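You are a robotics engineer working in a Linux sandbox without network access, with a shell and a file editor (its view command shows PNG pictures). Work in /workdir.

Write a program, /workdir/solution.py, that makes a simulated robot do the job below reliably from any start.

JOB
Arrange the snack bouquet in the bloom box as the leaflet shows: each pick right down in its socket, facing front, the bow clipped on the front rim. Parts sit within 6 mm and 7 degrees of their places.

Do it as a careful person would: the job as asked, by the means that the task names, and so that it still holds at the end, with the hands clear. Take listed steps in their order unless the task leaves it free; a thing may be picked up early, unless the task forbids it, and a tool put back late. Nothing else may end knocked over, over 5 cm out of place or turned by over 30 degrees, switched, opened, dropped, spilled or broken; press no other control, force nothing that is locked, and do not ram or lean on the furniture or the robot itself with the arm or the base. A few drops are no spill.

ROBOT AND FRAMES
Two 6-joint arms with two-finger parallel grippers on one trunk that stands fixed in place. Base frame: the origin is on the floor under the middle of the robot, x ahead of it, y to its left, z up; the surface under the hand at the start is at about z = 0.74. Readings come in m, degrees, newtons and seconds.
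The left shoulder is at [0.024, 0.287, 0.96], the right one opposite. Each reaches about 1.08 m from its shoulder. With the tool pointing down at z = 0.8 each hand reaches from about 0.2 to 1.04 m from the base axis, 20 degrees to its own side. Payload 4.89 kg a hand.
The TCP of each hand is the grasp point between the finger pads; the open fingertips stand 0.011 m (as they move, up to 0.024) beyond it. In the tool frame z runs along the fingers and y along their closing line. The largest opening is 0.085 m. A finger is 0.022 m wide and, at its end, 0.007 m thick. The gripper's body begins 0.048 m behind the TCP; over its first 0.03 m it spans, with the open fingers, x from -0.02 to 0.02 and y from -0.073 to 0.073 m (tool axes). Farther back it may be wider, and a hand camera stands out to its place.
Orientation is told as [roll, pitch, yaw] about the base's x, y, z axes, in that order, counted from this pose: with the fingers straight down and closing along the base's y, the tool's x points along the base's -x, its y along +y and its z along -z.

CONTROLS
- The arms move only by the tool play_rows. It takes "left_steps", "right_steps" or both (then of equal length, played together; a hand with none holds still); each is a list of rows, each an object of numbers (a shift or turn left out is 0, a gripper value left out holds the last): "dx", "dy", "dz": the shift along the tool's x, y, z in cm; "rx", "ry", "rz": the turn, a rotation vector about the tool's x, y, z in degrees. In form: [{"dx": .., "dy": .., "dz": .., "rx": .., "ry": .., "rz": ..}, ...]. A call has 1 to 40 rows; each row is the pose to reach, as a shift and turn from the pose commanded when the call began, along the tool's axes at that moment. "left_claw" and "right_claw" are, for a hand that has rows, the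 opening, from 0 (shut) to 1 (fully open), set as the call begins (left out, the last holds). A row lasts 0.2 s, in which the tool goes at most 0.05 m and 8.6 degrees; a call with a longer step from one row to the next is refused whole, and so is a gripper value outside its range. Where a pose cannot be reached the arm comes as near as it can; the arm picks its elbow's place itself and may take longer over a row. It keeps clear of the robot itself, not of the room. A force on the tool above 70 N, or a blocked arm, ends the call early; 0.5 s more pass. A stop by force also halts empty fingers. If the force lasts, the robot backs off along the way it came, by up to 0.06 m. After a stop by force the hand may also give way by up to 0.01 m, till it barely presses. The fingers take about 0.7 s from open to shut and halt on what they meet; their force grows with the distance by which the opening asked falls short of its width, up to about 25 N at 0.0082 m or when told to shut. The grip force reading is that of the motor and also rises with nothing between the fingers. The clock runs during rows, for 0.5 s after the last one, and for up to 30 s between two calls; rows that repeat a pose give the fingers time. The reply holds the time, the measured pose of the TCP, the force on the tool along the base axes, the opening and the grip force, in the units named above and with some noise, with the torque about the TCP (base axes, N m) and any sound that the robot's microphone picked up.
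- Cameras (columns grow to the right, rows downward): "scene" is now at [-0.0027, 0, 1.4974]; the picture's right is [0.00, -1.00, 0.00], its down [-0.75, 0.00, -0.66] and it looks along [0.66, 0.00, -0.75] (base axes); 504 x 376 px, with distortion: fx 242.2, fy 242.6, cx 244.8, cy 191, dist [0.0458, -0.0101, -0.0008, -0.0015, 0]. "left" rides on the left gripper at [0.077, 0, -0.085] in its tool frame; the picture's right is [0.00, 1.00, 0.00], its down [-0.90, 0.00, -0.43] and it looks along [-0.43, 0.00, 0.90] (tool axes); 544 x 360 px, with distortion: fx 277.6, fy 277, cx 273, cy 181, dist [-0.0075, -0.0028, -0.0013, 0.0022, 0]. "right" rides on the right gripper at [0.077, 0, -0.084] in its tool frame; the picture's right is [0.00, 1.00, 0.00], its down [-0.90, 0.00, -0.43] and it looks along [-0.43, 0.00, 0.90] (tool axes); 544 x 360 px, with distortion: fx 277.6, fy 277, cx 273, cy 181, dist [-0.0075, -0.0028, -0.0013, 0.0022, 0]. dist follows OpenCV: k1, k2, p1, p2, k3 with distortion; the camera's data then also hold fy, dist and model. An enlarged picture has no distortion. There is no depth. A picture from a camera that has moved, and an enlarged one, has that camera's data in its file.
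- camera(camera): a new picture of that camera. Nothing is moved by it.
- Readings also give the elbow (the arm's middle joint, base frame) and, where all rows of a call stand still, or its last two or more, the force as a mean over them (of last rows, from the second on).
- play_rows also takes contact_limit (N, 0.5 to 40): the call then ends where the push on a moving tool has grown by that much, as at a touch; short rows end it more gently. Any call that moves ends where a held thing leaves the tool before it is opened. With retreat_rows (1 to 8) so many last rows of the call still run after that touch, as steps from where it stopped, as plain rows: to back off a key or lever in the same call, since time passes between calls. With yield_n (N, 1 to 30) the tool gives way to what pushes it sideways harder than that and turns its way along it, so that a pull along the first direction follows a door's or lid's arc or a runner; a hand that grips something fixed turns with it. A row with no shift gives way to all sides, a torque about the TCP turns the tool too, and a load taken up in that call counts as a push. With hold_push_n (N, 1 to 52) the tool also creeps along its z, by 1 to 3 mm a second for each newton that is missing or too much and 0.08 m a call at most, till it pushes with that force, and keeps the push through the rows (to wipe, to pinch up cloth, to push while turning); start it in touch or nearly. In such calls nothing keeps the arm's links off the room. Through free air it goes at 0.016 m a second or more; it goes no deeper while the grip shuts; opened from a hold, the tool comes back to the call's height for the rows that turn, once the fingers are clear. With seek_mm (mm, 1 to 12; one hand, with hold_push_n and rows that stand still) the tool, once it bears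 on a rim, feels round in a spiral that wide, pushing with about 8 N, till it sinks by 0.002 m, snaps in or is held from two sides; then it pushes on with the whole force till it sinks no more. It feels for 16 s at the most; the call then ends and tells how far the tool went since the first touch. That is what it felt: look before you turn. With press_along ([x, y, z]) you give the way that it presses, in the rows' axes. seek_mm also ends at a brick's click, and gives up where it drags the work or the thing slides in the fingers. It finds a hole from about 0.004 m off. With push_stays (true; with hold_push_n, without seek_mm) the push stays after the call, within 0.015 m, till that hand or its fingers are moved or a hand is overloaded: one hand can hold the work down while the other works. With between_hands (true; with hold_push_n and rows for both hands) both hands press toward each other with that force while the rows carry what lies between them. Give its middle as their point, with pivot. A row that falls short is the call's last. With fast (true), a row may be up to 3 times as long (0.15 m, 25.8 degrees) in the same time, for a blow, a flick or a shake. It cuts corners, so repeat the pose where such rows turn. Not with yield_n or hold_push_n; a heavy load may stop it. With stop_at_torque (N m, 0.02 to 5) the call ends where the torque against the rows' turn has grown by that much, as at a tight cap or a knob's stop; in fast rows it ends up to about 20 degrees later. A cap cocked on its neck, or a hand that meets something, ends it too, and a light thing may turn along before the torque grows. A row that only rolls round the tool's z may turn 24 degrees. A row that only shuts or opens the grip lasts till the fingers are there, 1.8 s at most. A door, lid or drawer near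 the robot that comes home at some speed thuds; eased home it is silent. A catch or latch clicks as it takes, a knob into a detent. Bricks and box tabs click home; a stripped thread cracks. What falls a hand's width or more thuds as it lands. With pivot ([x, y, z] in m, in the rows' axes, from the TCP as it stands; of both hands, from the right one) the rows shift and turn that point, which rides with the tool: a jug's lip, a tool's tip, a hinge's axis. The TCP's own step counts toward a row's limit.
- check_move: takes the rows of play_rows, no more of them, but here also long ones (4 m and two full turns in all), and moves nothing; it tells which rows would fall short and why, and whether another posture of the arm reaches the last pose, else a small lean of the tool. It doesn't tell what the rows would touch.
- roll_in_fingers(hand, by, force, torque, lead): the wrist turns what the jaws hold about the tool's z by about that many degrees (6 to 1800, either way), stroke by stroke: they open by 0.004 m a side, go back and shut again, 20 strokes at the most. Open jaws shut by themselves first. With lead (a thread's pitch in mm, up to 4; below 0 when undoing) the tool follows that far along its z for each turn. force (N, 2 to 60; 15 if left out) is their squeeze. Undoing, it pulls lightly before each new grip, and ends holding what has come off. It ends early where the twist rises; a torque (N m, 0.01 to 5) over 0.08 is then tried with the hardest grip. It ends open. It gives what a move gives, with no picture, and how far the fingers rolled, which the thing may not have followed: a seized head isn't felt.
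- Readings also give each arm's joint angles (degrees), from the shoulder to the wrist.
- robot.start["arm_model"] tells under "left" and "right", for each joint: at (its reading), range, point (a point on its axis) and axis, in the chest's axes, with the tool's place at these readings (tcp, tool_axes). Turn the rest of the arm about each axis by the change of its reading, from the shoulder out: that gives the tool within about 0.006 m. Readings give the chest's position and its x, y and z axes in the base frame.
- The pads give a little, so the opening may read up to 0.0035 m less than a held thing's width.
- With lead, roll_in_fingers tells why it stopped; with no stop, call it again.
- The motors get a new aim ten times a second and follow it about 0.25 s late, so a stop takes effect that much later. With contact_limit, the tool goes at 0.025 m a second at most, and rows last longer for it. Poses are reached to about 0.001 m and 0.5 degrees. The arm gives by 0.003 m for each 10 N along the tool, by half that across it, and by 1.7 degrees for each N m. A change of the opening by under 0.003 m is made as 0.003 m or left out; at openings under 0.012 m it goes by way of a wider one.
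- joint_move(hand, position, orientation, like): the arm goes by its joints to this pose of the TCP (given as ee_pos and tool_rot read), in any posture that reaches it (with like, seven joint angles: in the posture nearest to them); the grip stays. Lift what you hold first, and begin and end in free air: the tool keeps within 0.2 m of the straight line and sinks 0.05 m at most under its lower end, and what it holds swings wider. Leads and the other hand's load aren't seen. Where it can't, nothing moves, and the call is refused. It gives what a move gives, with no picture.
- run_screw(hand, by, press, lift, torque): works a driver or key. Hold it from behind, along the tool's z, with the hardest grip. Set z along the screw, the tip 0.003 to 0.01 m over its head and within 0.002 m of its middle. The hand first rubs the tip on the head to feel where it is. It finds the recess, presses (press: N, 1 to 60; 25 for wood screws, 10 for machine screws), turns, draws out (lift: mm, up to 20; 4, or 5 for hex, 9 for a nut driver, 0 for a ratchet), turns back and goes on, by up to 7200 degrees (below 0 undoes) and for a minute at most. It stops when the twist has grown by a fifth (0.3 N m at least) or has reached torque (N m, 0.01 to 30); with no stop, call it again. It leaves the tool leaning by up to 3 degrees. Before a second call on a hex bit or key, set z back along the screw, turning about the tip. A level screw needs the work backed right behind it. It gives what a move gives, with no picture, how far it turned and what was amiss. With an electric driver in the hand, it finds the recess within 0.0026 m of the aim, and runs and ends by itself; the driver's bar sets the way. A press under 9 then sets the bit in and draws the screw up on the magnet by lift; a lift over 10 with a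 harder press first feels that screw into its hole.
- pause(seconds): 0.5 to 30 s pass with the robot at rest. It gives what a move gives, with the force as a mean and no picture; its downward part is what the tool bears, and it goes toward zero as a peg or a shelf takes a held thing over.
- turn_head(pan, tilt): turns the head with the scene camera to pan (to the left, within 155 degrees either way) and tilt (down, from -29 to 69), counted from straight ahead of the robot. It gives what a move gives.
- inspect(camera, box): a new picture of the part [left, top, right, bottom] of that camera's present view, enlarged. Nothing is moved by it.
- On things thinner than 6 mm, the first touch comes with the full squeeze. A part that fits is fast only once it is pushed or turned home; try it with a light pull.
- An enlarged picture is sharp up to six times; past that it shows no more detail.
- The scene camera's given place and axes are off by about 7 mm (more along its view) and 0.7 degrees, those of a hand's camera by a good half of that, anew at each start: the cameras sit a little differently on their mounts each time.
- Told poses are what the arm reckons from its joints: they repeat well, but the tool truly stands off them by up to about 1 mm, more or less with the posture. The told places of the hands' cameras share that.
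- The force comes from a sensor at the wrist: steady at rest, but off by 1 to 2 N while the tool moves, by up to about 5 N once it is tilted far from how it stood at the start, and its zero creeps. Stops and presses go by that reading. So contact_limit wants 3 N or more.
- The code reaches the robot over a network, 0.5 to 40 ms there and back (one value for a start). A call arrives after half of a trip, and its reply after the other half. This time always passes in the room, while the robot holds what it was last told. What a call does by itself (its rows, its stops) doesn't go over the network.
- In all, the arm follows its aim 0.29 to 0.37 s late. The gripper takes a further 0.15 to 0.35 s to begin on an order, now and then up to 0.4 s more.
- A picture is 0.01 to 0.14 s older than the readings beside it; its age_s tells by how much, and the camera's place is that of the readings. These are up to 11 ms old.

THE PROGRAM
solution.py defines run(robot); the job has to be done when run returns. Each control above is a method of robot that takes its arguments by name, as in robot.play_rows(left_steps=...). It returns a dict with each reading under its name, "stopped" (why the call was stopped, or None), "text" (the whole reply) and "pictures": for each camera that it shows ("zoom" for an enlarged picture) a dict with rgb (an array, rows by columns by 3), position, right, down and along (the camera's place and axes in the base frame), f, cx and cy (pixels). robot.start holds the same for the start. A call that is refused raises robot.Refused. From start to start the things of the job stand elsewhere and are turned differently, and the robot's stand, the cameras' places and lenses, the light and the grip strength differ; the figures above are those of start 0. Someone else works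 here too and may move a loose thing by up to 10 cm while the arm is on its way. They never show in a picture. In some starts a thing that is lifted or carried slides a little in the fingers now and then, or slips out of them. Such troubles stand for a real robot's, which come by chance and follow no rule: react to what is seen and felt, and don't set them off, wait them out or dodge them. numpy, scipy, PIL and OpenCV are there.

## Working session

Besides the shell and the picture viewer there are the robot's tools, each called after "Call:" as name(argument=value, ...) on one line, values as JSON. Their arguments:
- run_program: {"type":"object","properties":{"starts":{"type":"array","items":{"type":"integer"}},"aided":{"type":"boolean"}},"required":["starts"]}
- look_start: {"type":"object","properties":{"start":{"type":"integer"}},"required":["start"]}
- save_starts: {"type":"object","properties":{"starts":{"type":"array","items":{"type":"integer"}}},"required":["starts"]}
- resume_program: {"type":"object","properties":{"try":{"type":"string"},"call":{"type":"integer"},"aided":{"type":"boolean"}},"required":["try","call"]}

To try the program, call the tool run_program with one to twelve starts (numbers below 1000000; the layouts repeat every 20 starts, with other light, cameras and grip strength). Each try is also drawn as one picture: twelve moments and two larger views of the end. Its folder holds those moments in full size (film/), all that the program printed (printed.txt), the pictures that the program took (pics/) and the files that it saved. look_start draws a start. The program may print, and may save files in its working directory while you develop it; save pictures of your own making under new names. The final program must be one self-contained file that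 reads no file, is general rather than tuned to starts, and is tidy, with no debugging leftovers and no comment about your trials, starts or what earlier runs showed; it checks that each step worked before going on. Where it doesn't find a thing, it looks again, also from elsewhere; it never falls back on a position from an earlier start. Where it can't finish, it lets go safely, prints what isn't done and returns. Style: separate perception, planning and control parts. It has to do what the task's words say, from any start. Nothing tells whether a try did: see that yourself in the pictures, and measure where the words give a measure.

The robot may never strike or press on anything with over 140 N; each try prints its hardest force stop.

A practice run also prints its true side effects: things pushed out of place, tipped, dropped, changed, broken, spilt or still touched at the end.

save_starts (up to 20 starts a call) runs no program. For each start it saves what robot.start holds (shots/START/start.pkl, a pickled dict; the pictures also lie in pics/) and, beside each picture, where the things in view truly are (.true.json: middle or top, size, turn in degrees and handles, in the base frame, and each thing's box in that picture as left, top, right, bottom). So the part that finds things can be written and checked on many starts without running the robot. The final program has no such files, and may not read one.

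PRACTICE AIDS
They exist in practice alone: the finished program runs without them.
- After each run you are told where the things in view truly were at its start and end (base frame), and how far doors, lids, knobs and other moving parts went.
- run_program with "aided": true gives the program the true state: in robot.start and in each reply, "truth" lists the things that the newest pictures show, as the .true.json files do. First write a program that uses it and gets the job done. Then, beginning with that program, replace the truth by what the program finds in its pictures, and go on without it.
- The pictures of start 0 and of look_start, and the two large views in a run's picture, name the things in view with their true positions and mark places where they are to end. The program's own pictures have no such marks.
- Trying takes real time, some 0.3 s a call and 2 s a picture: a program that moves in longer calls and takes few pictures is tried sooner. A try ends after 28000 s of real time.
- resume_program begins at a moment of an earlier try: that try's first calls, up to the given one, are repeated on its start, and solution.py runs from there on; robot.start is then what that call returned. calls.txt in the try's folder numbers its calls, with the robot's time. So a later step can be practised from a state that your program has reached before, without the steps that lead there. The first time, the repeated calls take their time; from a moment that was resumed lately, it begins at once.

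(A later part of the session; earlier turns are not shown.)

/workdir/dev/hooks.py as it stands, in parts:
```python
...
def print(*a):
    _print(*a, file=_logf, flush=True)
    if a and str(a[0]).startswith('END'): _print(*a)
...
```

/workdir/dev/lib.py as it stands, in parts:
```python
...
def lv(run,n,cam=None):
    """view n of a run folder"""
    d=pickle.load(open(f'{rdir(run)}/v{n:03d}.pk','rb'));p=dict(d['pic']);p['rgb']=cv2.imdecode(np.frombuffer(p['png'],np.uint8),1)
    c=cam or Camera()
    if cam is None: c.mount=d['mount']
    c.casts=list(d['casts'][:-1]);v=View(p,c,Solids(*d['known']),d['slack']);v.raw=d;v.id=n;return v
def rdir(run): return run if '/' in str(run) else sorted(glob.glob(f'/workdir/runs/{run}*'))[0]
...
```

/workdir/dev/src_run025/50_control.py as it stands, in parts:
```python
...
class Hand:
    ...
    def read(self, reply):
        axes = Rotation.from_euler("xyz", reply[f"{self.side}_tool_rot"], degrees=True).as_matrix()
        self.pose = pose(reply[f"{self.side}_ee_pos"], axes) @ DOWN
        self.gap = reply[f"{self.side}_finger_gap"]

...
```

Call:
run_program(starts=[4,6,10,13,17,18,19,7,2,12], aided=true)

```text
start 4: the program ran to its end; ended at 2808 s after 1118 calls; force stops 0; side effects: bq bow is still touched; picture: runs/025_start4/film.png
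truly, at the start (base frame, m): bloom box middle [0.746, 0.079, 0.774], turned -84.0 degrees; pink daisy pick middle [0.608, -0.233, 0.801], turned -90.0 degrees; white daisy pick middle [0.668, -0.137, 0.801], turned -90.0 degrees; white daisy pick middle [0.668, -0.233, 0.801], turned -90.0 degrees; pink daisy pick middle [0.717, -0.159, 0.762], turned -146.0 degrees; owl pick middle [0.794, -0.138, 0.828], turned -90.0 degrees; greeting pick middle [0.734, -0.234, 0.823], turned -90.0 degrees; owl pick middle [0.793, -0.234, 0.828], turned -90.0 degrees; coconut pick middle [0.546, 0.381, 0.837], turned -96.0 degrees; wafer pick middle [0.605, 0.375, 0.848], turned -96.0 degrees; wafer pick middle [0.596, 0.28, 0.848], turned -96.0 degrees; coconut pick middle [0.537, 0.286, 0.837], turned -96.0 degrees; money pick middle [0.669, 0.369, 0.874], turned -96.0 degrees; money pick middle [0.66, 0.273, 0.874], turned -96.0 degrees; money pick middle [0.729, 0.363, 0.874], turned -96.0 degrees; clip-on bow middle [0.609, -0.137, 0.786], turned -90.0 degrees
truly, at the end (base frame, m): bloom box middle [0.745, 0.08, 0.774], turned -84.0 degrees; pink daisy pick middle [0.692, 0.149, 0.821], turned -87.0 degrees; white daisy pick middle [0.702, 0.051, 0.823], turned -84.0 degrees; white daisy pick middle [0.697, 0.1, 0.823], turned -82.0 degrees; pink daisy pick middle [0.707, 0.002, 0.821], turned -83.0 degrees; owl pick middle [0.711, -0.058, 0.749], turned -156.0 degrees; greeting pick middle [0.732, 0.079, 0.845], turned -83.0 degrees; owl pick middle [0.725, 0.143, 0.847], turned -86.0 degrees; coconut pick middle [0.743, 0.179, 0.852], turned -84.0 degrees; wafer pick middle [0.749, 0.119, 0.869], turned -86.0 degrees; wafer pick middle [0.757, 0.042, 0.869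], turned -84.0 degrees; coconut pick middle [0.763, -0.018, 0.852], turned -83.0 degrees; money pick middle [0.775, 0.166, 0.89], turned -85.0 degrees; money pick middle [0.784, 0.084, 0.896], turned -84.0 degrees; money pick middle [0.792, 0.002, 0.89], turned -84.0 degrees; clip-on bow middle [0.559, -0.098, 0.814], turned -79.0 degrees
CRASH
END ['owl', 'bow'] cpu 143

start 6: the program ran to its end; ended at 2165 s after 869 calls; force stops 0; side effects: none; picture: runs/025_start6/film.png
truly, at the start (base frame, m): bloom box middle [0.655, -0.036, 0.774], turned -16.0 degrees; pink daisy pick middle [0.604, -0.315, 0.749], turned -144.0 degrees; white daisy pick middle [0.669, -0.199, 0.801], turned -78.0 degrees; white daisy pick middle [0.688, -0.293, 0.801], turned -78.0 degrees; pink daisy pick middle [0.728, -0.187, 0.801], turned -78.0 degrees; owl pick middle [0.792, -0.173, 0.828], turned -78.0 degrees; greeting pick middle [0.753, -0.279, 0.823], turned -78.0 degrees; owl pick middle [0.811, -0.267, 0.828], turned -78.0 degrees; coconut pick middle [0.461, 0.229, 0.837], turned -60.0 degrees; wafer pick middle [0.513, 0.259, 0.848], turned -60.0 degrees; wafer pick middle [0.561, 0.176, 0.848], turned -60.0 degrees; coconut pick middle [0.509, 0.146, 0.837], turned -60.0 degrees; money pick middle [0.568, 0.291, 0.874], turned -60.0 degrees; money pick middle [0.616, 0.207, 0.874], turned -60.0 degrees; money pick middle [0.62, 0.321, 0.874], turned -60.0 degrees; clip-on bow middle [0.611, -0.211, 0.786], turned -78.0 degrees
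truly, at the end (base frame, m): bloom box middle [0.654, -0.035, 0.774], turned -17.0 degrees; pink daisy pick middle [0.711, -0.1, 0.821], turned -21.0 degrees; white daisy pick middle [0.616, -0.071, 0.823], turned -17.0 degrees; white daisy pick middle [0.665, -0.085, 0.823], turned -16.0 degrees; pink daisy pick middle [0.57, -0.057, 0.821], turned -14.0 degrees; owl pick middle [0.712, -0.066, 0.847], turned -16.0 degrees; greeting pick middle [0.65, -0.048, 0.845], turned -16.0 degrees; owl pick middle [0.588, -0.029, 0.847], turned -16.0 degrees; coconut pick middle [0.561, 0.001, 0.852], turned -17.0 degrees; wafer pick middle [0.619, -0.017, 0.869], turned -17.0 degrees; wafer pick middle [0.693, -0.039, 0.869], turned -16.0 degrees; coconut pick middle [0.751, -0.056, 0.852], turned -15.0 degrees; money pick middle [0.585, 0.026, 0.89], turned -16.0 degrees; money pick middle [0.744, -0.021, 0.89], turned -16.0 degrees; money pick middle [0.664, 0.003, 0.896], turned -16.0 degrees; clip-on bow middle [0.638, -0.094, 0.794], turned -17.0 degrees
END [] cpu 82

start 10: the program ran to its end; ended at 2376 s after 956 calls; force stops 0; side effects: none; picture: runs/025_start10/film.png
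truly, at the start (base frame, m): bloom box middle [0.542, 0.105, 0.774], turned 43.0 degrees; pink daisy pick middle [0.48, -0.282, 0.762], turned 2.0 degrees; white daisy pick middle [0.516, -0.181, 0.801], turned -88.0 degrees; white daisy pick middle [0.52, -0.277, 0.801], turned -88.0 degrees; pink daisy pick middle [0.576, -0.178, 0.801], turned -88.0 degrees; owl pick middle [0.642, -0.176, 0.828], turned -88.0 degrees; greeting pick middle [0.586, -0.274, 0.823], turned -88.0 degrees; owl pick middle [0.646, -0.272, 0.828], turned -88.0 degrees; coconut pick middle [0.521, 0.383, 0.837], turned -93.0 degrees; wafer pick middle [0.581, 0.38, 0.848], turned -93.0 degrees; wafer pick middle [0.576, 0.285, 0.848], turned -93.0 degrees; coconut pick middle [0.517, 0.287, 0.837], turned -93.0 degrees; money pick middle [0.645, 0.377, 0.874], turned -93.0 degrees; money pick middle [0.64, 0.282, 0.874], turned -93.0 degrees; money pick middle [0.705, 0.375, 0.874], turned -93.0 degrees; clip-on bow middle [0.458, -0.183, 0.786], turned -88.0 degrees
truly, at the end (base frame, m): bloom box middle [0.539, 0.105, 0.774], turned 42.0 degrees; pink daisy pick middle [0.624, 0.121, 0.821], turned 41.0 degrees; white daisy pick middle [0.55, 0.055, 0.823], turned 41.0 degrees; white daisy pick middle [0.587, 0.088, 0.823], turned 39.0 degrees; pink daisy pick middle [0.514, 0.022, 0.821], turned 42.0 degrees; owl pick middle [0.596, 0.139, 0.847], turned 44.0 degrees; greeting pick middle [0.548, 0.095, 0.845], turned 42.0 degrees; owl pick middle [0.499, 0.052, 0.847], turned 45.0 degrees; coconut pick middle [0.46, 0.044, 0.852], turned 42.0 degrees; wafer pick middle [0.505, 0.084, 0.869], turned 40.0 degrees; wafer pick middle [0.562, 0.136, 0.869], turned 41.0 degrees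; coconut pick middle [0.607, 0.178, 0.852], turned 44.0 degrees; money pick middle [0.452, 0.079, 0.89], turned 42.0 degrees; money pick middle [0.513, 0.134, 0.896], turned 41.0 degrees; money pick middle [0.575, 0.19, 0.89], turned 41.0 degrees; clip-on bow middle [0.58, 0.061, 0.795], turned 40.0 degrees
END [] cpu 107

start 13: the program ran to its end; ended at 2192 s after 891 calls; force stops 0; side effects: none; picture: runs/025_start13/film.png
truly, at the start (base frame, m): bloom box middle [0.644, -0.098, 0.774], turned 107.0 degrees; pink daisy pick middle [0.62, -0.41, 0.748], turned -9.0 degrees; white daisy pick middle [0.704, -0.304, 0.801], turned -85.0 degrees; white daisy pick middle [0.712, -0.399, 0.801], turned -85.0 degrees; pink daisy pick middle [0.764, -0.298, 0.801], turned -85.0 degrees; owl pick middle [0.829, -0.293, 0.828], turned -85.0 degrees; greeting pick middle [0.778, -0.394, 0.823], turned -85.0 degrees; owl pick middle [0.837, -0.389, 0.828], turned -85.0 degrees; coconut pick middle [0.516, 0.195, 0.837], turned -85.0 degrees; wafer pick middle [0.576, 0.201, 0.848], turned -85.0 degrees; wafer pick middle [0.584, 0.105, 0.848], turned -85.0 degrees; coconut pick middle [0.525, 0.1, 0.837], turned -85.0 degrees; money pick middle [0.64, 0.206, 0.874], turned -85.0 degrees; money pick middle [0.648, 0.111, 0.874], turned -85.0 degrees; money pick middle [0.699, 0.212, 0.874], turned -85.0 degrees; clip-on bow middle [0.646, -0.308, 0.786], turned -85.0 degrees
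truly, at the end (base frame, m): bloom box middle [0.637, -0.097, 0.774], turned 110.0 degrees; pink daisy pick middle [0.656, -0.013, 0.821], turned 110.0 degrees; white daisy pick middle [0.688, -0.106, 0.823], turned 107.0 degrees; white daisy pick middle [0.672, -0.058, 0.823], turned 114.0 degrees; pink daisy pick middle [0.705, -0.151, 0.821], turned 114.0 degrees; owl pick middle [0.628, -0.032, 0.847], turned 109.0 degrees; greeting pick middle [0.65, -0.093, 0.845], turned 109.0 degrees; owl pick middle [0.672, -0.154, 0.847], turned 109.0 degrees; coconut pick middle [0.597, -0.005, 0.851], turned 112.0 degrees; wafer pick middle [0.617, -0.063, 0.869], turned 112.0 degrees; wafer pick middle [0.643, -0.137, 0.869], turned 108.0 degrees; coconut pick middle [0.662, -0.194, 0.852], turned 109.0 degrees; money pick middle [0.6, -0.111, 0.896], turned 110.0 degrees; money pick middle [0.628, -0.188, 0.89], turned 109.0 degrees; money pick middle [0.573, -0.033, 0.89], turned 111.0 degrees; clip-on bow middle [0.695, -0.078, 0.806], turned 111.0 degrees
END ['bow'] cpu 73

start 17: the program ran to its end; ended at 2399 s after 981 calls; force stops 0; side effects: none; picture: runs/025_start17/film.png
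truly, at the start (base frame, m): bloom box middle [0.714, 0.047, 0.774], turned 7.0 degrees; pink daisy pick middle [0.635, -0.232, 0.801], turned -91.0 degrees; white daisy pick middle [0.698, -0.137, 0.801], turned -91.0 degrees; white daisy pick middle [0.695, -0.233, 0.801], turned -91.0 degrees; pink daisy pick middle [0.758, -0.139, 0.801], turned -91.0 degrees; owl pick middle [0.823, -0.14, 0.828], turned -91.0 degrees; greeting pick middle [0.761, -0.235, 0.823], turned -91.0 degrees; owl pick middle [0.821, -0.236, 0.828], turned -91.0 degrees; coconut pick middle [0.519, 0.269, 0.837], turned -78.0 degrees; wafer pick middle [0.578, 0.281, 0.848], turned -78.0 degrees; wafer pick middle [0.597, 0.187, 0.848], turned -78.0 degrees; coconut pick middle [0.538, 0.175, 0.837], turned -78.0 degrees; money pick middle [0.64, 0.294, 0.874], turned -78.0 degrees; money pick middle [0.659, 0.2, 0.874], turned -78.0 degrees; money pick middle [0.699, 0.306, 0.874], turned -78.0 degrees; clip-on bow middle [0.639, -0.136, 0.786], turned -91.0 degrees
truly, at the end (base frame, m): bloom box middle [0.712, 0.058, 0.774], turned 5.0 degrees; pink daisy pick middle [0.643, 0.007, 0.821], turned 5.0 degrees; white daisy pick middle [0.692, 0.011, 0.823], turned 5.0 degrees; white daisy pick middle [0.741, 0.015, 0.823], turned 7.0 degrees; pink daisy pick middle [0.79, 0.019, 0.821], turned 6.0 degrees; owl pick middle [0.778, 0.05, 0.847], turned 5.0 degrees; greeting pick middle [0.714, 0.045, 0.845], turned 5.0 degrees; owl pick middle [0.649, 0.039, 0.847], turned 6.0 degrees; coconut pick middle [0.613, 0.057, 0.852], turned 4.0 degrees; wafer pick middle [0.673, 0.062, 0.87], turned 4.0 degrees; wafer pick middle [0.75, 0.069, 0.87], turned 4.0 degrees; coconut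 pick middle [0.811, 0.074, 0.852], turned 4.0 degrees; money pick middle [0.627, 0.089, 0.89], turned 4.0 degrees; money pick middle [0.709, 0.098, 0.896], turned 5.0 degrees; money pick middle [0.792, 0.104, 0.89], turned 5.0 degrees; clip-on bow middle [0.718, -0.003, 0.795], turned 3.0 degrees
END [] cpu 96

start 18: the program ran to its end; ended at 2824 s after 1143 calls; force stops 0; side effects: none; picture: runs/025_start18/film.png
truly, at the start (base frame, m): bloom box middle [0.585, -0.068, 0.774], turned -88.0 degrees; pink daisy pick middle [0.528, -0.38, 0.801], turned -91.0 degrees; white daisy pick middle [0.589, -0.285, 0.801], turned -91.0 degrees; white daisy pick middle [0.588, -0.381, 0.801], turned -91.0 degrees; pink daisy pick middle [0.649, -0.285, 0.801], turned -91.0 degrees; owl pick middle [0.715, -0.286, 0.828], turned -91.0 degrees; greeting pick middle [0.654, -0.381, 0.823], turned -91.0 degrees; owl pick middle [0.714, -0.382, 0.828], turned -91.0 degrees; coconut pick middle [0.514, 0.208, 0.837], turned -88.0 degrees; wafer pick middle [0.573, 0.21, 0.848], turned -88.0 degrees; wafer pick middle [0.576, 0.114, 0.848], turned -88.0 degrees; coconut pick middle [0.516, 0.112, 0.837], turned -88.0 degrees; money pick middle [0.637, 0.212, 0.874], turned -88.0 degrees; money pick middle [0.64, 0.116, 0.874], turned -88.0 degrees; money pick middle [0.697, 0.213, 0.874], turned -88.0 degrees; clip-on bow middle [0.53, -0.284, 0.786], turned -91.0 degrees
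truly, at the end (base frame, m): bloom box middle [0.585, -0.067, 0.774], turned -88.0 degrees; pink daisy pick middle [0.537, 0.005, 0.821], turned -88.0 degrees; white daisy pick middle [0.538, -0.044, 0.823], turned -87.0 degrees; white daisy pick middle [0.54, -0.093, 0.823], turned -91.0 degrees; pink daisy pick middle [0.541, -0.142, 0.821], turned -90.0 degrees; owl pick middle [0.573, -0.133, 0.847], turned -88.0 degrees; greeting pick middle [0.571, -0.068, 0.845], turned -88.0 degrees; owl pick middle [0.569, -0.003, 0.847], turned -88.0 degrees; coconut pick middle [0.59, 0.032, 0.852], turned -90.0 degrees; wafer pick middle [0.591, -0.029, 0.869], turned -89.0 degrees; wafer pick middle [0.593, -0.106, 0.869], turned -88.0 degrees; coconut pick middle [0.595, -0.167, 0.852], turned -87.0 degrees; money pick middle [0.623, -0.067, 0.896], turned -86.0 degrees; money pick middle [0.4, -0.12, 0.742], turned -112.0 degrees; money pick middle [0.361, -0.203, 0.742], turned -127.0 degrees; clip-on bow middle [0.53, -0.284, 0.786], turned -90.0 degrees
CRASH
END ['money', 'money', 'bow'] cpu 132

start 19: the program ran to its end; ended at 1837 s after 759 calls; force stops 0; side effects: none; picture: runs/025_start19/film.png
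truly, at the start (base frame, m): bloom box middle [0.561, 0.147, 0.774], turned 150.0 degrees; pink daisy pick middle [0.415, -0.165, 0.801], turned -95.0 degrees; white daisy pick middle [0.484, -0.074, 0.801], turned -95.0 degrees; white daisy pick middle [0.475, -0.17, 0.801], turned -95.0 degrees; pink daisy pick middle [0.543, -0.08, 0.801], turned -95.0 degrees; owl pick middle [0.609, -0.086, 0.828], turned -95.0 degrees; greeting pick middle [0.541, -0.176, 0.823], turned -95.0 degrees; owl pick middle [0.6, -0.181, 0.828], turned -95.0 degrees; coconut pick middle [0.516, 0.42, 0.837], turned -93.0 degrees; wafer pick middle [0.576, 0.418, 0.848], turned -93.0 degrees; wafer pick middle [0.571, 0.321, 0.848], turned -93.0 degrees; coconut pick middle [0.534, 0.379, 0.761], turned -79.0 degrees; money pick middle [0.64, 0.415, 0.874], turned -93.0 degrees; money pick middle [0.635, 0.319, 0.874], turned -93.0 degrees; money pick middle [0.7, 0.412, 0.874], turned -93.0 degrees; clip-on bow middle [0.425, -0.069, 0.786], turned -95.0 degrees
truly, at the end (base frame, m): bloom box middle [0.561, 0.147, 0.774], turned 150.0 degrees; pink daisy pick middle [0.647, 0.149, 0.821], turned 147.0 degrees; white daisy pick middle [0.604, 0.174, 0.823], turned 154.0 degrees; pink daisy pick middle [0.52, 0.223, 0.821], turned 149.0 degrees; owl pick middle [0.512, 0.191, 0.848], turned 149.0 degrees; greeting pick middle [0.568, 0.159, 0.845], turned 150.0 degrees; owl pick middle [0.623, 0.126, 0.847], turned 150.0 degrees; coconut pick middle [0.642, 0.089, 0.852], turned 149.0 degrees; wafer pick middle [0.591, 0.121, 0.869], turned 147.0 degrees; wafer pick middle [0.523, 0.16, 0.87], turned 149.0 degrees; coconut pick middle [0.471, 0.191, 0.852], turned 152.0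 degrees; money pick middle [0.613, 0.072, 0.89], turned 150.0 degrees; money pick middle [0.541, 0.113, 0.896], turned 148.0 degrees; money pick middle [0.471, 0.155, 0.891], turned 150.0 degrees; clip-on bow middle [0.592, 0.199, 0.795], turned 149.0 degrees; wafer snack box middle [0.52, -0.507, 0.777], turned -90.0 degrees
END [] cpu 62

start 7: the program ran to its end; ended at 2816 s after 1096 calls; force stops 0; side effects: bq bar2 is still touched; picture: runs/025_start7/film.png
truly, at the start (base frame, m): bloom box middle [0.625, 0.085, 0.774], turned -76.0 degrees; pink daisy pick middle [0.458, -0.212, 0.801], turned -104.0 degrees; white daisy pick middle [0.531, -0.135, 0.762], turned 0.0 degrees; white daisy pick middle [0.517, -0.227, 0.801], turned -104.0 degrees; pink daisy pick middle [0.596, -0.138, 0.762], turned 122.0 degrees; owl pick middle [0.662, -0.165, 0.828], turned -104.0 degrees; greeting pick middle [0.58, -0.243, 0.823], turned -104.0 degrees; owl pick middle [0.638, -0.258, 0.828], turned -104.0 degrees; coconut pick middle [0.538, 0.357, 0.837], turned -94.0 degrees; wafer pick middle [0.597, 0.352, 0.848], turned -94.0 degrees; wafer pick middle [0.59, 0.257, 0.848], turned -94.0 degrees; coconut pick middle [0.53, 0.261, 0.837], turned -94.0 degrees; money pick middle [0.661, 0.347, 0.874], turned -94.0 degrees; money pick middle [0.654, 0.252, 0.874], turned -94.0 degrees; money pick middle [0.721, 0.343, 0.874], turned -94.0 degrees; clip-on bow middle [0.483, -0.12, 0.786], turned -104.0 degrees
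truly, at the end (base frame, m): bloom box middle [0.625, 0.084, 0.774], turned -77.0 degrees; pink daisy pick middle [0.597, 0.002, 0.821], turned -77.0 degrees; white daisy pick middle [0.586, 0.049, 0.823], turned -72.0 degrees; white daisy pick middle [0.575, 0.098, 0.823], turned -74.0 degrees; pink daisy pick middle [0.563, 0.146, 0.821], turned -81.0 degrees; owl pick middle [0.626, 0.018, 0.847], turned -76.0 degrees; greeting pick middle [0.612, 0.082, 0.81], turned -138.0 degrees; owl pick middle [0.596, 0.144, 0.847], turned -74.0 degrees; coconut pick middle [0.538, 0.357, 0.837], turned -95.0 degrees; wafer pick middle [0.623, 0.124, 0.869], turned -76.0 degrees; wafer pick middle [0.64, 0.049, 0.869], turned -77.0 degrees; coconut pick middle [0.483, 0.066, 1.088], turned -77.0 degrees; money pick middle [0.661, 0.347, 0.874], turned -95.0 degrees; money pick middle [0.653, 0.252, 0.874], turned -95.0 degrees; money pick middle [0.721, 0.343, 0.874], turned -95.0 degrees; clip-on bow middle [0.486, -0.125, 0.786], turned -102.0 degrees
CRASH
END ['greeting', 'coconut', 'coconut', 'money', 'money', 'money', 'bow'] cpu 223

start 2: the program ran to its end; ended at 2843 s after 1115 calls; force stops 0; side effects: none; picture: runs/025_start2/film.png
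truly, at the start (base frame, m): bloom box middle [0.561, -0.045, 0.774], turned -62.0 degrees; pink daisy pick middle [0.545, -0.305, 0.801], turned -104.0 degrees; white daisy pick middle [0.627, -0.227, 0.801], turned -104.0 degrees; white daisy pick middle [0.629, -0.319, 0.762], turned 17.0 degrees; pink daisy pick middle [0.677, -0.23, 0.762], turned 158.0 degrees; owl pick middle [0.749, -0.258, 0.828], turned -104.0 degrees; greeting pick middle [0.667, -0.336, 0.823], turned -104.0 degrees; owl pick middle [0.725, -0.351, 0.828], turned -104.0 degrees; coconut pick middle [0.429, 0.215, 0.837], turned -86.0 degrees; wafer pick middle [0.489, 0.218, 0.848], turned -86.0 degrees; wafer pick middle [0.495, 0.123, 0.848], turned -86.0 degrees; coconut pick middle [0.435, 0.119, 0.837], turned -86.0 degrees; money pick middle [0.553, 0.222, 0.874], turned -86.0 degrees; money pick middle [0.559, 0.126, 0.874], turned -86.0 degrees; money pick middle [0.613, 0.226, 0.874], turned -86.0 degrees; clip-on bow middle [0.571, -0.212, 0.786], turned -104.0 degrees
truly, at the end (base frame, m): bloom box middle [0.561, -0.044, 0.774], turned -62.0 degrees; pink daisy pick middle [0.486, -0.001, 0.821], turned -61.0 degrees; white daisy pick middle [0.509, -0.044, 0.823], turned -61.0 degrees; white daisy pick middle [0.532, -0.088, 0.823], turned -64.0 degrees; pink daisy pick middle [0.556, -0.131, 0.821], turned -64.0 degrees; owl pick middle [0.579, -0.108, 0.847], turned -61.0 degrees; greeting pick middle [0.549, -0.051, 0.845], turned -62.0 degrees; owl pick middle [0.518, 0.006, 0.847], turned -63.0 degrees; coconut pick middle [0.615, -0.128, 0.852], turned -59.0 degrees; wafer pick middle [0.549, -0.007, 0.869], turned -62.0 degrees; wafer pick middle [0.585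, -0.075, 0.869], turned -65.0 degrees; coconut pick middle [0.52, 0.047, 0.852], turned -63.0 degrees; money pick middle [0.594, -0.027, 0.896], turned -62.0 degrees; money pick middle [0.555, 0.046, 0.89], turned -62.0 degrees; money pick middle [0.634, -0.1, 0.89], turned -62.0 degrees; clip-on bow middle [0.337, -0.064, 0.751], turned -113.0 degrees
CRASH
END ['bow'] cpu 118

start 12: the program ran to its end; ended at 1868 s after 755 calls; force stops 0; side effects: none; picture: runs/025_start12/film.png
truly, at the start (base frame, m): bloom box middle [0.571, -0.023, 0.774], turned 139.0 degrees; pink daisy pick middle [0.466, -0.261, 0.748], turned 172.0 degrees; white daisy pick middle [0.573, -0.191, 0.801], turned -98.0 degrees; white daisy pick middle [0.559, -0.286, 0.801], turned -98.0 degrees; pink daisy pick middle [0.632, -0.2, 0.801], turned -98.0 degrees; owl pick middle [0.697, -0.209, 0.828], turned -98.0 degrees; greeting pick middle [0.624, -0.295, 0.823], turned -98.0 degrees; owl pick middle [0.683, -0.304, 0.828], turned -98.0 degrees; coconut pick middle [0.501, 0.216, 0.761], turned 81.0 degrees; wafer pick middle [0.589, 0.243, 0.848], turned -88.0 degrees; wafer pick middle [0.592, 0.147, 0.848], turned -88.0 degrees; coconut pick middle [0.532, 0.145, 0.837], turned -88.0 degrees; money pick middle [0.653, 0.245, 0.874], turned -88.0 degrees; money pick middle [0.656, 0.149, 0.874], turned -88.0 degrees; money pick middle [0.713, 0.247, 0.874], turned -88.0 degrees; clip-on bow middle [0.515, -0.182, 0.786], turned -98.0 degrees
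truly, at the end (base frame, m): bloom box middle [0.57, -0.023, 0.774], turned 138.0 degrees; pink daisy pick middle [0.545, 0.06, 0.821], turned 138.0 degrees; white daisy pick middle [0.619, -0.006, 0.825], turned 138.0 degrees; white daisy pick middle [0.582, 0.027, 0.824], turned 138.0 degrees; pink daisy pick middle [0.655, -0.038, 0.821], turned 136.0 degrees; owl pick middle [0.531, 0.03, 0.847], turned 138.0 degrees; greeting pick middle [0.579, -0.013, 0.845], turned 138.0 degrees; owl pick middle [0.628, -0.056, 0.847], turned 137.0 degrees; coconut pick middle [0.491, 0.037, 0.852], turned 138.0 degrees; wafer pick middle [0.594, -0.055, 0.869], turned 138.0 degrees; wafer pick middle [0.536, -0.003, 0.869], turned 139.0 degrees; coconut pick middle [0.639, -0.095, 0.852], turned 139.0 degrees; money pick middle [0.606, -0.107, 0.89], turned 138.0 degrees; money pick middle [0.544, -0.052, 0.896], turned 138.0 degrees; money pick middle [0.482, 0.003, 0.89], turned 138.0 degrees; clip-on bow middle [0.613, 0.021, 0.794], turned 138.0 degrees
END [] cpu 60
```

```bash
cd /workdir; cat > dev/tr.sh <<'EOF'
#!/bin/bash
for d in /workdir/runs/$1*; do echo "== $(basename $d)"; grep -n 'Trouble:\|DROP\|nowhere\|Error' $d/log.txt | grep -v 'injected\|EXC' | sed 's/Trouble: //; s/  */ /g' | cut -c1-${2:-90} | awk -F: '{k=$2; if(k==p){n++} else {if(n)printf " x%d",n+1; printf "\n%s",$0; n=0}; p=k} END{if(n)printf " x%d",n+1; print ""}' | grep .; done
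EOF
chmod +x dev/tr.sh; dev/tr.sh 025 75
```

```text
== 025_start10
28:the fingers did not close on the pink daisy.
68: 290 c131 DROP white daisy <[442. 2. 847.] 15>
162: 679 c281 DROP pink daisy <[441. -7. 881.] -69>
271: 1085 c445 DROP owl <[663. -17. 842.] 59>
293:the fingers did not close on the owl. x7
== 025_start12
28:the fingers did not close on the pink daisy.
51:the pink daisy did not go into its seat.
276:the fingers did not close on the coconut.
== 025_start13
28:the fingers did not close on the pink daisy.
34: 191 c86 DROP pink daisy <[ 550. -229. 809.] 105>
139:stopped in row 2 (left hand): the held thing left the tool; the command
450:stopped in row 3 (left hand): the held thing left the tool; the command
463:no free way for the left hand. x2
483:the bloom box is not where it was.
502:no free way for the left hand. x10
== 025_start17
87:the white daisy did not go into its seat.
183: 750 c332 DROP owl <[ 746. -136. 821.] -92>
221: 902 c388 DROP owl <[ 736. -5. 1030.] -50>
241:no way to pick up the owl where it lies. x2
264:the owl is not where it lay.
479: 1890 c789 DROP bow <[ 612. -133. 837.] -52>
527:the bloom box is not where it was.
545:the bow did not go home.
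== 025_start18
49:stopped in row 10 (right hand): the held thing left the tool; the comman
98:stopped in row 7 (right hand): the held thing left the tool; the command
122:stopped in row 10 (right hand): the held thing left the tool; the comma
140:the fingers did not close on the white daisy. x3
211:the left hand did not get where it was sent.
343:stopped in row 4 (left hand): the held thing left the tool; the command
374:the bloom box is not where it was. x4
479:stopped in row 6 (left hand): the held thing left the tool; the command
564:the coconut did not go into its seat.
610:stopped in row 15 (left hand): the held thing left the tool; the comman
626:the fingers met something on their way to the money.
632:the snack rack is not where it was.
661:the bloom box is not where it was.
677:stopped in row 11 (left hand): the held thing left the tool; the comman
695:the fingers did not close on the money.
703:stopped in row 11 (left hand): the held thing left the tool; the comman
721:the fingers did not close on the money.
727: 2490 c1009 DROP money <[ 510. -166. 973.] -111>
771:the money did not go into its seat. x2
824:stopped in row 13 (left hand): the held thing left the tool; the comman
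846: if LOG['t'] > 2800: raise RuntimeError('time cap')
848:RuntimeError: time cap
860: if LOG['t'] > 2800: raise RuntimeError('time cap')
862:RuntimeError: time cap
877: if LOG['t'] > 2800: raise RuntimeError('time cap')
879:RuntimeError: time cap
897: if LOG['t'] > 2800: raise RuntimeError('time cap')
899:RuntimeError: time cap
== 025_start19
67: 307 c134 DROP white daisy <[433. 36. 810.] -36>
272:the coconut did not go into its seat.
300:the fingers did not close on the coconut.
388:the money did not go into its seat.
== 025_start2
46: 234 c104 DROP white daisy <[ 616. -202. 918.] -86>
75:the fingers did not close on the white daisy. x2
121:the fingers did not close on the pink daisy.
175:the pink daisy has slid too far in the fingers.
186:the fingers did not close on the pink daisy. x6
252:the pink daisy has slid too far in the fingers.
349: 1476 c592 DROP owl <[ 547. -200. 900.] -31>
449:stopped in row 4 (left hand): the held thing left the tool; the command
463:no way to pick up the coconut where it lies.
532: 2205 c878 DROP money <[545. 122. 915.] -87>
607:stopped in row 9 (left hand): the held thing left the tool; the command
674:stopped in row 5 (left hand): the held thing left the tool; the command
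697: if LOG['t'] > 2800: raise RuntimeError('time cap')
699:RuntimeError: time cap
711: if LOG['t'] > 2800: raise RuntimeError('time cap')
713:RuntimeError: time cap
728: if LOG['t'] > 2800: raise RuntimeError('time cap')
730:RuntimeError: time cap
748: if LOG['t'] > 2800: raise RuntimeError('time cap')
750:RuntimeError: time cap
== 025_start4
46: 243 c107 DROP white daisy <[649. -93. 812.] -77>
63:the fingers did not close on the white daisy.
93:the fingers did not close on the pink daisy.
124: 532 c220 DROP white daisy <[568. 4. 810.] -141>
145:the fingers did not close on the white daisy. x8
289:stopped in row 4 (left hand): the held thing left the tool; the command
302:the fingers did not close on the white daisy.
321:stopped in row 2 (left hand): the held thing left the tool; the command
426: 1669 c640 DROP owl <[688. 9. 908.] -78>
444:no way to pick up the owl where it lies. x6
676:the bloom box is not where it was. x6
829: if LOG['t'] > 2800: raise RuntimeError('time cap')
831:RuntimeError: time cap
846: if LOG['t'] > 2800: raise RuntimeError('time cap')
848:RuntimeError: time cap
863: if LOG['t'] > 2800: raise RuntimeError('time cap')
865:RuntimeError: time cap
886: if LOG['t'] > 2800: raise RuntimeError('time cap')
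888:RuntimeError: time cap
== 025_start6
28:the fingers did not close on the pink daisy.
111:stopped in row 4 (left hand): the held thing left the tool; the command
134:the pink daisy is not to be seen in the hand. x4
362: 1507 c610 DROP coconut <[511. -42. 950.] -106>
== 025_start7
25: 151 c72 DROP pink daisy <[495. -82. 894.] -99>
42:no way to pick up the pink daisy where it lies.
51:the fingers did not close on the pink daisy.
92:the fingers did not close on the white daisy.
165:stopped in row 21 (right hand): the held thing left the tool; the comma
219:stopped in row 10 (right hand): the held thing left the tool; the comma
238:stopped in row 1 (right hand): the held thing left the tool; the comman
264:the flower rack is not where it was.
279:the fingers did not close on the greeting.
315:the greeting is not where it lay. x16
610:the bloom box is not where it was. x5
734: if LOG['t'] > 2800: raise RuntimeError('time cap')
736:RuntimeError: time cap
751: if LOG['t'] > 2800: raise RuntimeError('time cap')
753:RuntimeError: time cap
768: if LOG['t'] > 2800: raise RuntimeError('time cap')
770:RuntimeError: time cap
791: if LOG['t'] > 2800: raise RuntimeError('time cap')
793:RuntimeError: time cap
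```

```bash
cd /workdir && sed -n '64,100p' runs/025_start19/log.txt | grep -v route | cut -c1-130; grep presence runs/025_start19/log.txt | head -8 | cut -c1-100; ls runs/025_start19/film | tail -4
```

```text
  287 c127    fit v39-39 -> Fit([ 518.49 -125.59  740.  ] -94.9 sh 0.90 n 138) 
  298 c131    closed right 7.6 26.7 [-0.2, 0.2, 0.9]
  302 c132   set_in right white daisy
  307 c134    DROP white daisy <[433.  36. 810.] -36>
  309 c135    EXC in set_in Trouble injected drop
  309 c135   EXC in fill Trouble injected drop
Trouble: injected drop.
  311 c136  closed right 0.0 21.6 [0.3, -0.2, 0.6]
  311 c136  lose white daisy
  311 c136  recover white daisy
  311 c136   hunt white daisy
  331 c143    find_loose v40-42 white daisy -> (<[437.  41. 753.] -44> 0.424) 
  331 c143  fill white daisy
  331 c143   pick_up white daisy
  331 c143    study white daisy
  350 c149     find_loose v43-45 white daisy -> (<[436.  38. 759.] -42> 0.409) 
  350 c149     fit v43-45 -> Fit([437.37  39.01 756.19] -46.2 sh 0.77 n 199) 
  350 c149    plan_rescue white daisy -> (left <[-10.  16.  32.] -36> 0.008 0.022) 
  350 c149    pinch white daisy left
  363 c152     presence v46-46 white daisy -> 1.000 
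  371 c154     closed left 4.0 23.2 [0.0, -0.1, -0.1]
  375 c155   hand_over left white daisy
  379 c156    gauge left white daisy
  387 c161     fit v47-49 -> Fit([453.68  95.92 861.21] -33.0 sh 0.61 n 94) 
  387 c161     find_held v47-49 white daisy -> <[454.  96. 861.] -33> 
  387 c161    gauge moved [ 2.42  0.33 -0.32] [-0.61  2.97 33.43] gap 4.0
  406 c167    closed right 10.4 26.8 [-3.1, -1.6, 0.9]
  419 c171   set_in right white daisy
  422 c172    gauge right white daisy
  437 c180     fit v50-52 -> Fit([367.51  71.87 799.71] -32.2 sh 0.91 n 159) 
  437 c180     fit v50-52 -> Fit([367.56  71.83 799.87] -30.9 sh 0.94 n 165) 
  437 c180     fit v50-52 -> Fit([367.46  71.86 799.56] -30.9 sh 0.94 n 166) 
  437 c180     fit v50-52 -> Fit([367.38  71.86 799.73] -30.7 sh 0.92 n 162) 
  437 c180     fit v50-52 -> Fit([367.37  71.84 799.42] -30.7 sh 0.92 n 162) 
  437 c180     fit v50-52 -> Fit([367.45  71.84 799.99] -30.8 sh 0.91 n 160) 
  437 c180     fit v50-52 -> Fit([367.57  71.89 791.91] -31.1 sh 0.72 n 138) 
  437 c180     fit v50-52 -> Fit([367.27  71.99 804.74] -31.2 sh 0.85 n 140) 
  363 c152     presence v46-46 white daisy -> 1.000 
  584 c239   presence v61-64 white daisy -> 0.845 
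  584 c239   presence v61-64 pink daisy -> 0.814 
  584 c239   presence v61-64 pink daisy -> 0.797 
  584 c239   presence v61-64 white daisy -> 0.842 
  870 c352   presence v83-86 owl -> 0.878 
  870 c352   presence v83-86 greeting -> 0.860 
  870 c352   presence v83-86 owl -> 0.932 
08_1081s.png
09_1333s.png
10_1561s.png
11_1837s.png
```

View /workdir/runs/025_start19/film.png

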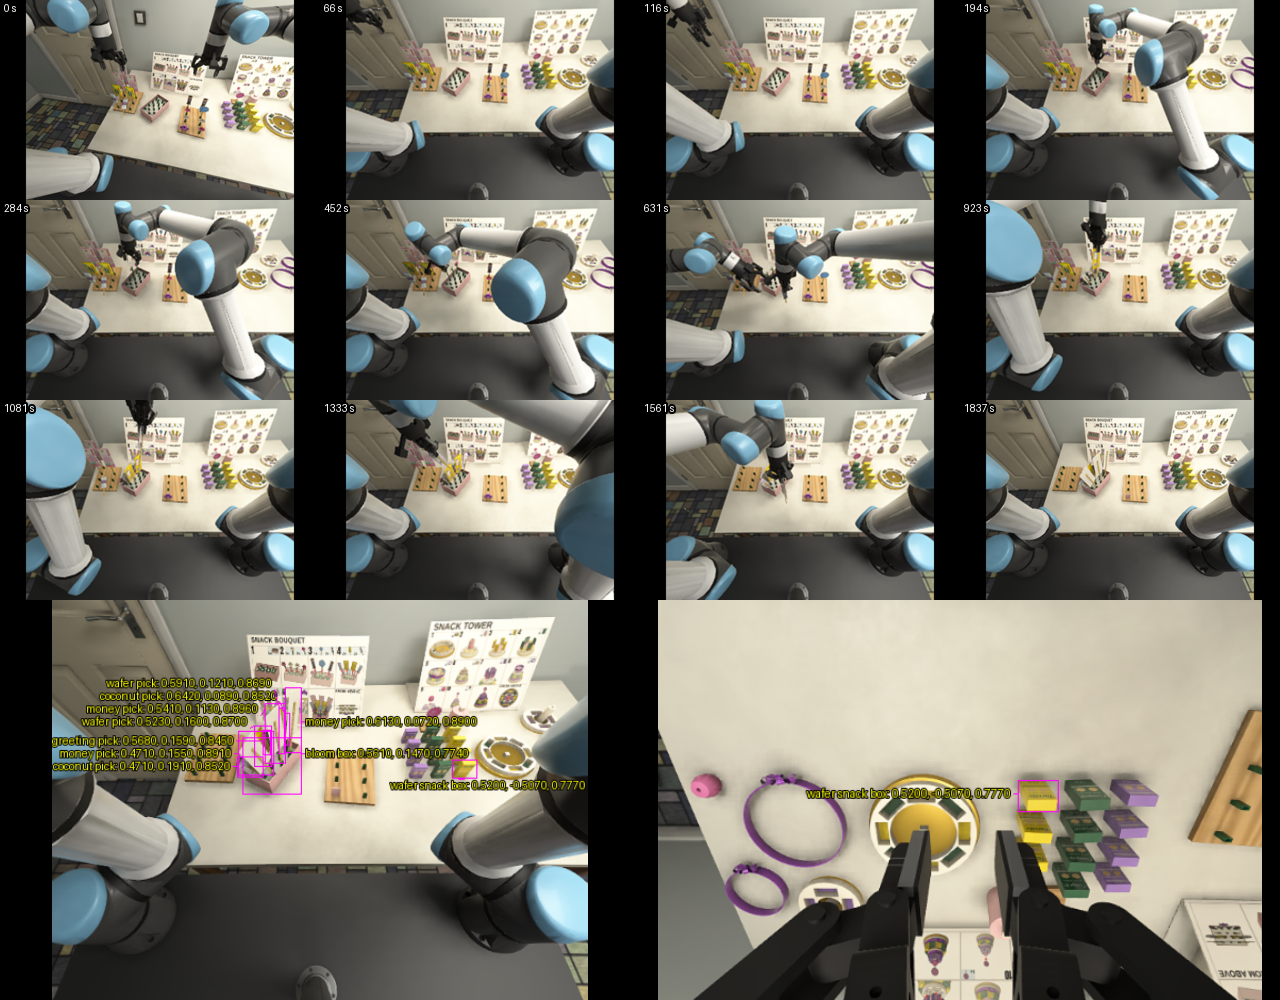

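```bash
cd /workdir && cat >> dev/lib.py <<'EOF'
def tru(v,name):
    return [(np.array(t['centre'])*1000).round().tolist()+[t['yaw'],t.get('tilt')] for t in v.raw['truth'] or [] if name in t['name']]
def nviews(r): return len(glob.glob(rdir(r)+'/v*.pk'))
EOF
cat > dev/l.sh <<'EOF'
#!/bin/bash
# l.sh RUN from to
sed -n "$2,$3p" /workdir/runs/$1/log.txt | grep -v 'route [0-9]\|EXC in\| fill \|pick_up \| study \|recover \| gauge [lr]' | awk '/ fit v/{f=$0;next} {if(f&&!/find_held/)print f;f="";print}' | sed 's/  */ /g; s/ c[0-9]* / /' | cut -c1-${4:-120}
EOF
chmod +x dev/l.sh; python3 - <<'EOF'
exec(open('/workdir/dev/lib.py').read())
r='025_start19';n=nviews(r)
for k in (n-1,n): print(tru(lv(r,k),'white'))
EOF
dev/l.sh 025_start10 271 325; echo; dev/l.sh 025_start4 124 175
```

```text
[[604.0, 174.0, 823.0, 154.0, 6], [563.0, 199.0, 823.0, 147.0, 6]]
[[604.0, 174.0, 823.0, 154.0, 6], [563.0, 199.0, 823.0, 147.0, 6]]
 1085 DROP owl <[663. -17. 842.] 59>
 1087 SOUND thud
Trouble: injected drop.
 1089 closed right 0.0 24.8 [-0.4, -1.0, -1.5]
 1089 lose owl
 1089 hunt owl
 1101 find_loose v108-110 owl -> (<[669. -20. 743.] 59> 0.661) 
 1117 find_loose v111-113 owl -> (<[669. -19. 744.] 59> 0.647) 
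 1117 fit v111-113 -> Fit([668.81 -18.92 747.42] 59.1 sh 0.92 n 238) 
 1117 plan_rescue owl -> (left <[-4. 19. 32.] -70> 0.008 0.022) 
 1117 pinch owl left
 1137 presence v114-114 owl -> 1.000 
 1145 closed left 0.0 21.2 [-0.7, 0.3, 1.1]
Trouble: the fingers did not close on the owl.
 1172 find_loose v115-117 owl -> (<[671. -15. 743.] 57> 0.651) 
 1172 fit v115-117 -> Fit([670.91 -16.39 747.93] 57.7 sh 0.94 n 245) 
 1172 plan_rescue owl -> (right <[-4. 21. 32.] -82> 0.008 0.022) 
 1172 pinch owl right
 1180 presence v118-118 owl -> 1.000 
 1188 closed right 0.0 25.2 [-0.1, -0.5, -0.6]
Trouble: the fingers did not close on the owl.
 1207 find_loose v119-121 owl -> (<[671. -15. 744.] 58> 0.648) 
 1207 fit v119-121 -> Fit([671.24 -16.7 747.81] 57.8 sh 0.95 n 246) 
 1207 plan_rescue owl -> (right <[-3. 21. 20.] -144> 0.008 0.022) 
 1207 pinch owl right
 1219 presence v122-122 owl -> 1.000 
 1227 closed right 0.0 22.3 [0.2, -0.8, -0.6]
Trouble: the fingers did not close on the owl.
 1244 find_loose v123-125 owl -> (<[671. -15. 741.] 58> 0.650) 
 1244 fit v123-125 -> Fit([670.86 -16.26 747.67] 57.7 sh 0.97 n 255) 
 1244 plan_rescue owl -> (right <[-4. 21. 32.] -136> 0.008 0.022) 

 532 DROP white daisy <[568. 4. 810.] -141>
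Trouble: injected drop.
 535 closed left 0.0 30.9 [-0.7, 0.1, 0.0]
 535 lose white daisy
 535 hunt white daisy
 550 find_loose v60-62 white daisy -> (<[576. -0. 754.] -141> 0.478) 
 571 find_loose v63-65 white daisy -> (<[574. 3. 755.] -138> 0.369) 
 571 fit v63-65 -> Fit([574.48 0.95 760.42] -139.8 sh 0.78 n 207) 
 571 plan_rescue white daisy -> (left <[-3. 19. 32.] -70> 0.008 0.022) 
 571 pinch white daisy left
 582 presence v66-66 white daisy -> 1.000 
 590 closed left 0.0 29.5 [-0.2, 0.2, 0.2]
Trouble: the fingers did not close on the white daisy.
 611 find_loose v67-69 white daisy -> (<[573. 4. 756.] -138> 0.373) 
 611 fit v67-69 -> Fit([572.71 2.25 760.35] -139.7 sh 0.78 n 205) 
 611 plan_rescue white daisy -> (left <[-3. 19. 32.] -141> 0.008 0.022) 
 611 pinch white daisy left
 621 presence v70-70 white daisy -> 1.000 
 629 closed left 0.0 29.1 [-0.5, 0.4, 0.3]
Trouble: the fingers did not close on the white daisy.
 650 find_loose v71-73 white daisy -> (<[573. 4. 755.] -138> 0.371) 
 650 fit v71-73 -> Fit([572.63 2.43 759.07] -139.7 sh 0.77 n 203) 
 650 plan_rescue white daisy -> (left <[-3. 21. 20.] -122> 0.008 0.022) 
 650 pinch white daisy left
 660 presence v74-74 white daisy -> 1.000 
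 668 closed left 0.0 28.9 [-0.5, 0.6, 0.7]
Trouble: the fingers did not close on the white daisy.
 689 find_loose v75-77 white daisy -> (<[573. 4. 758.] -137> 0.379) 
```

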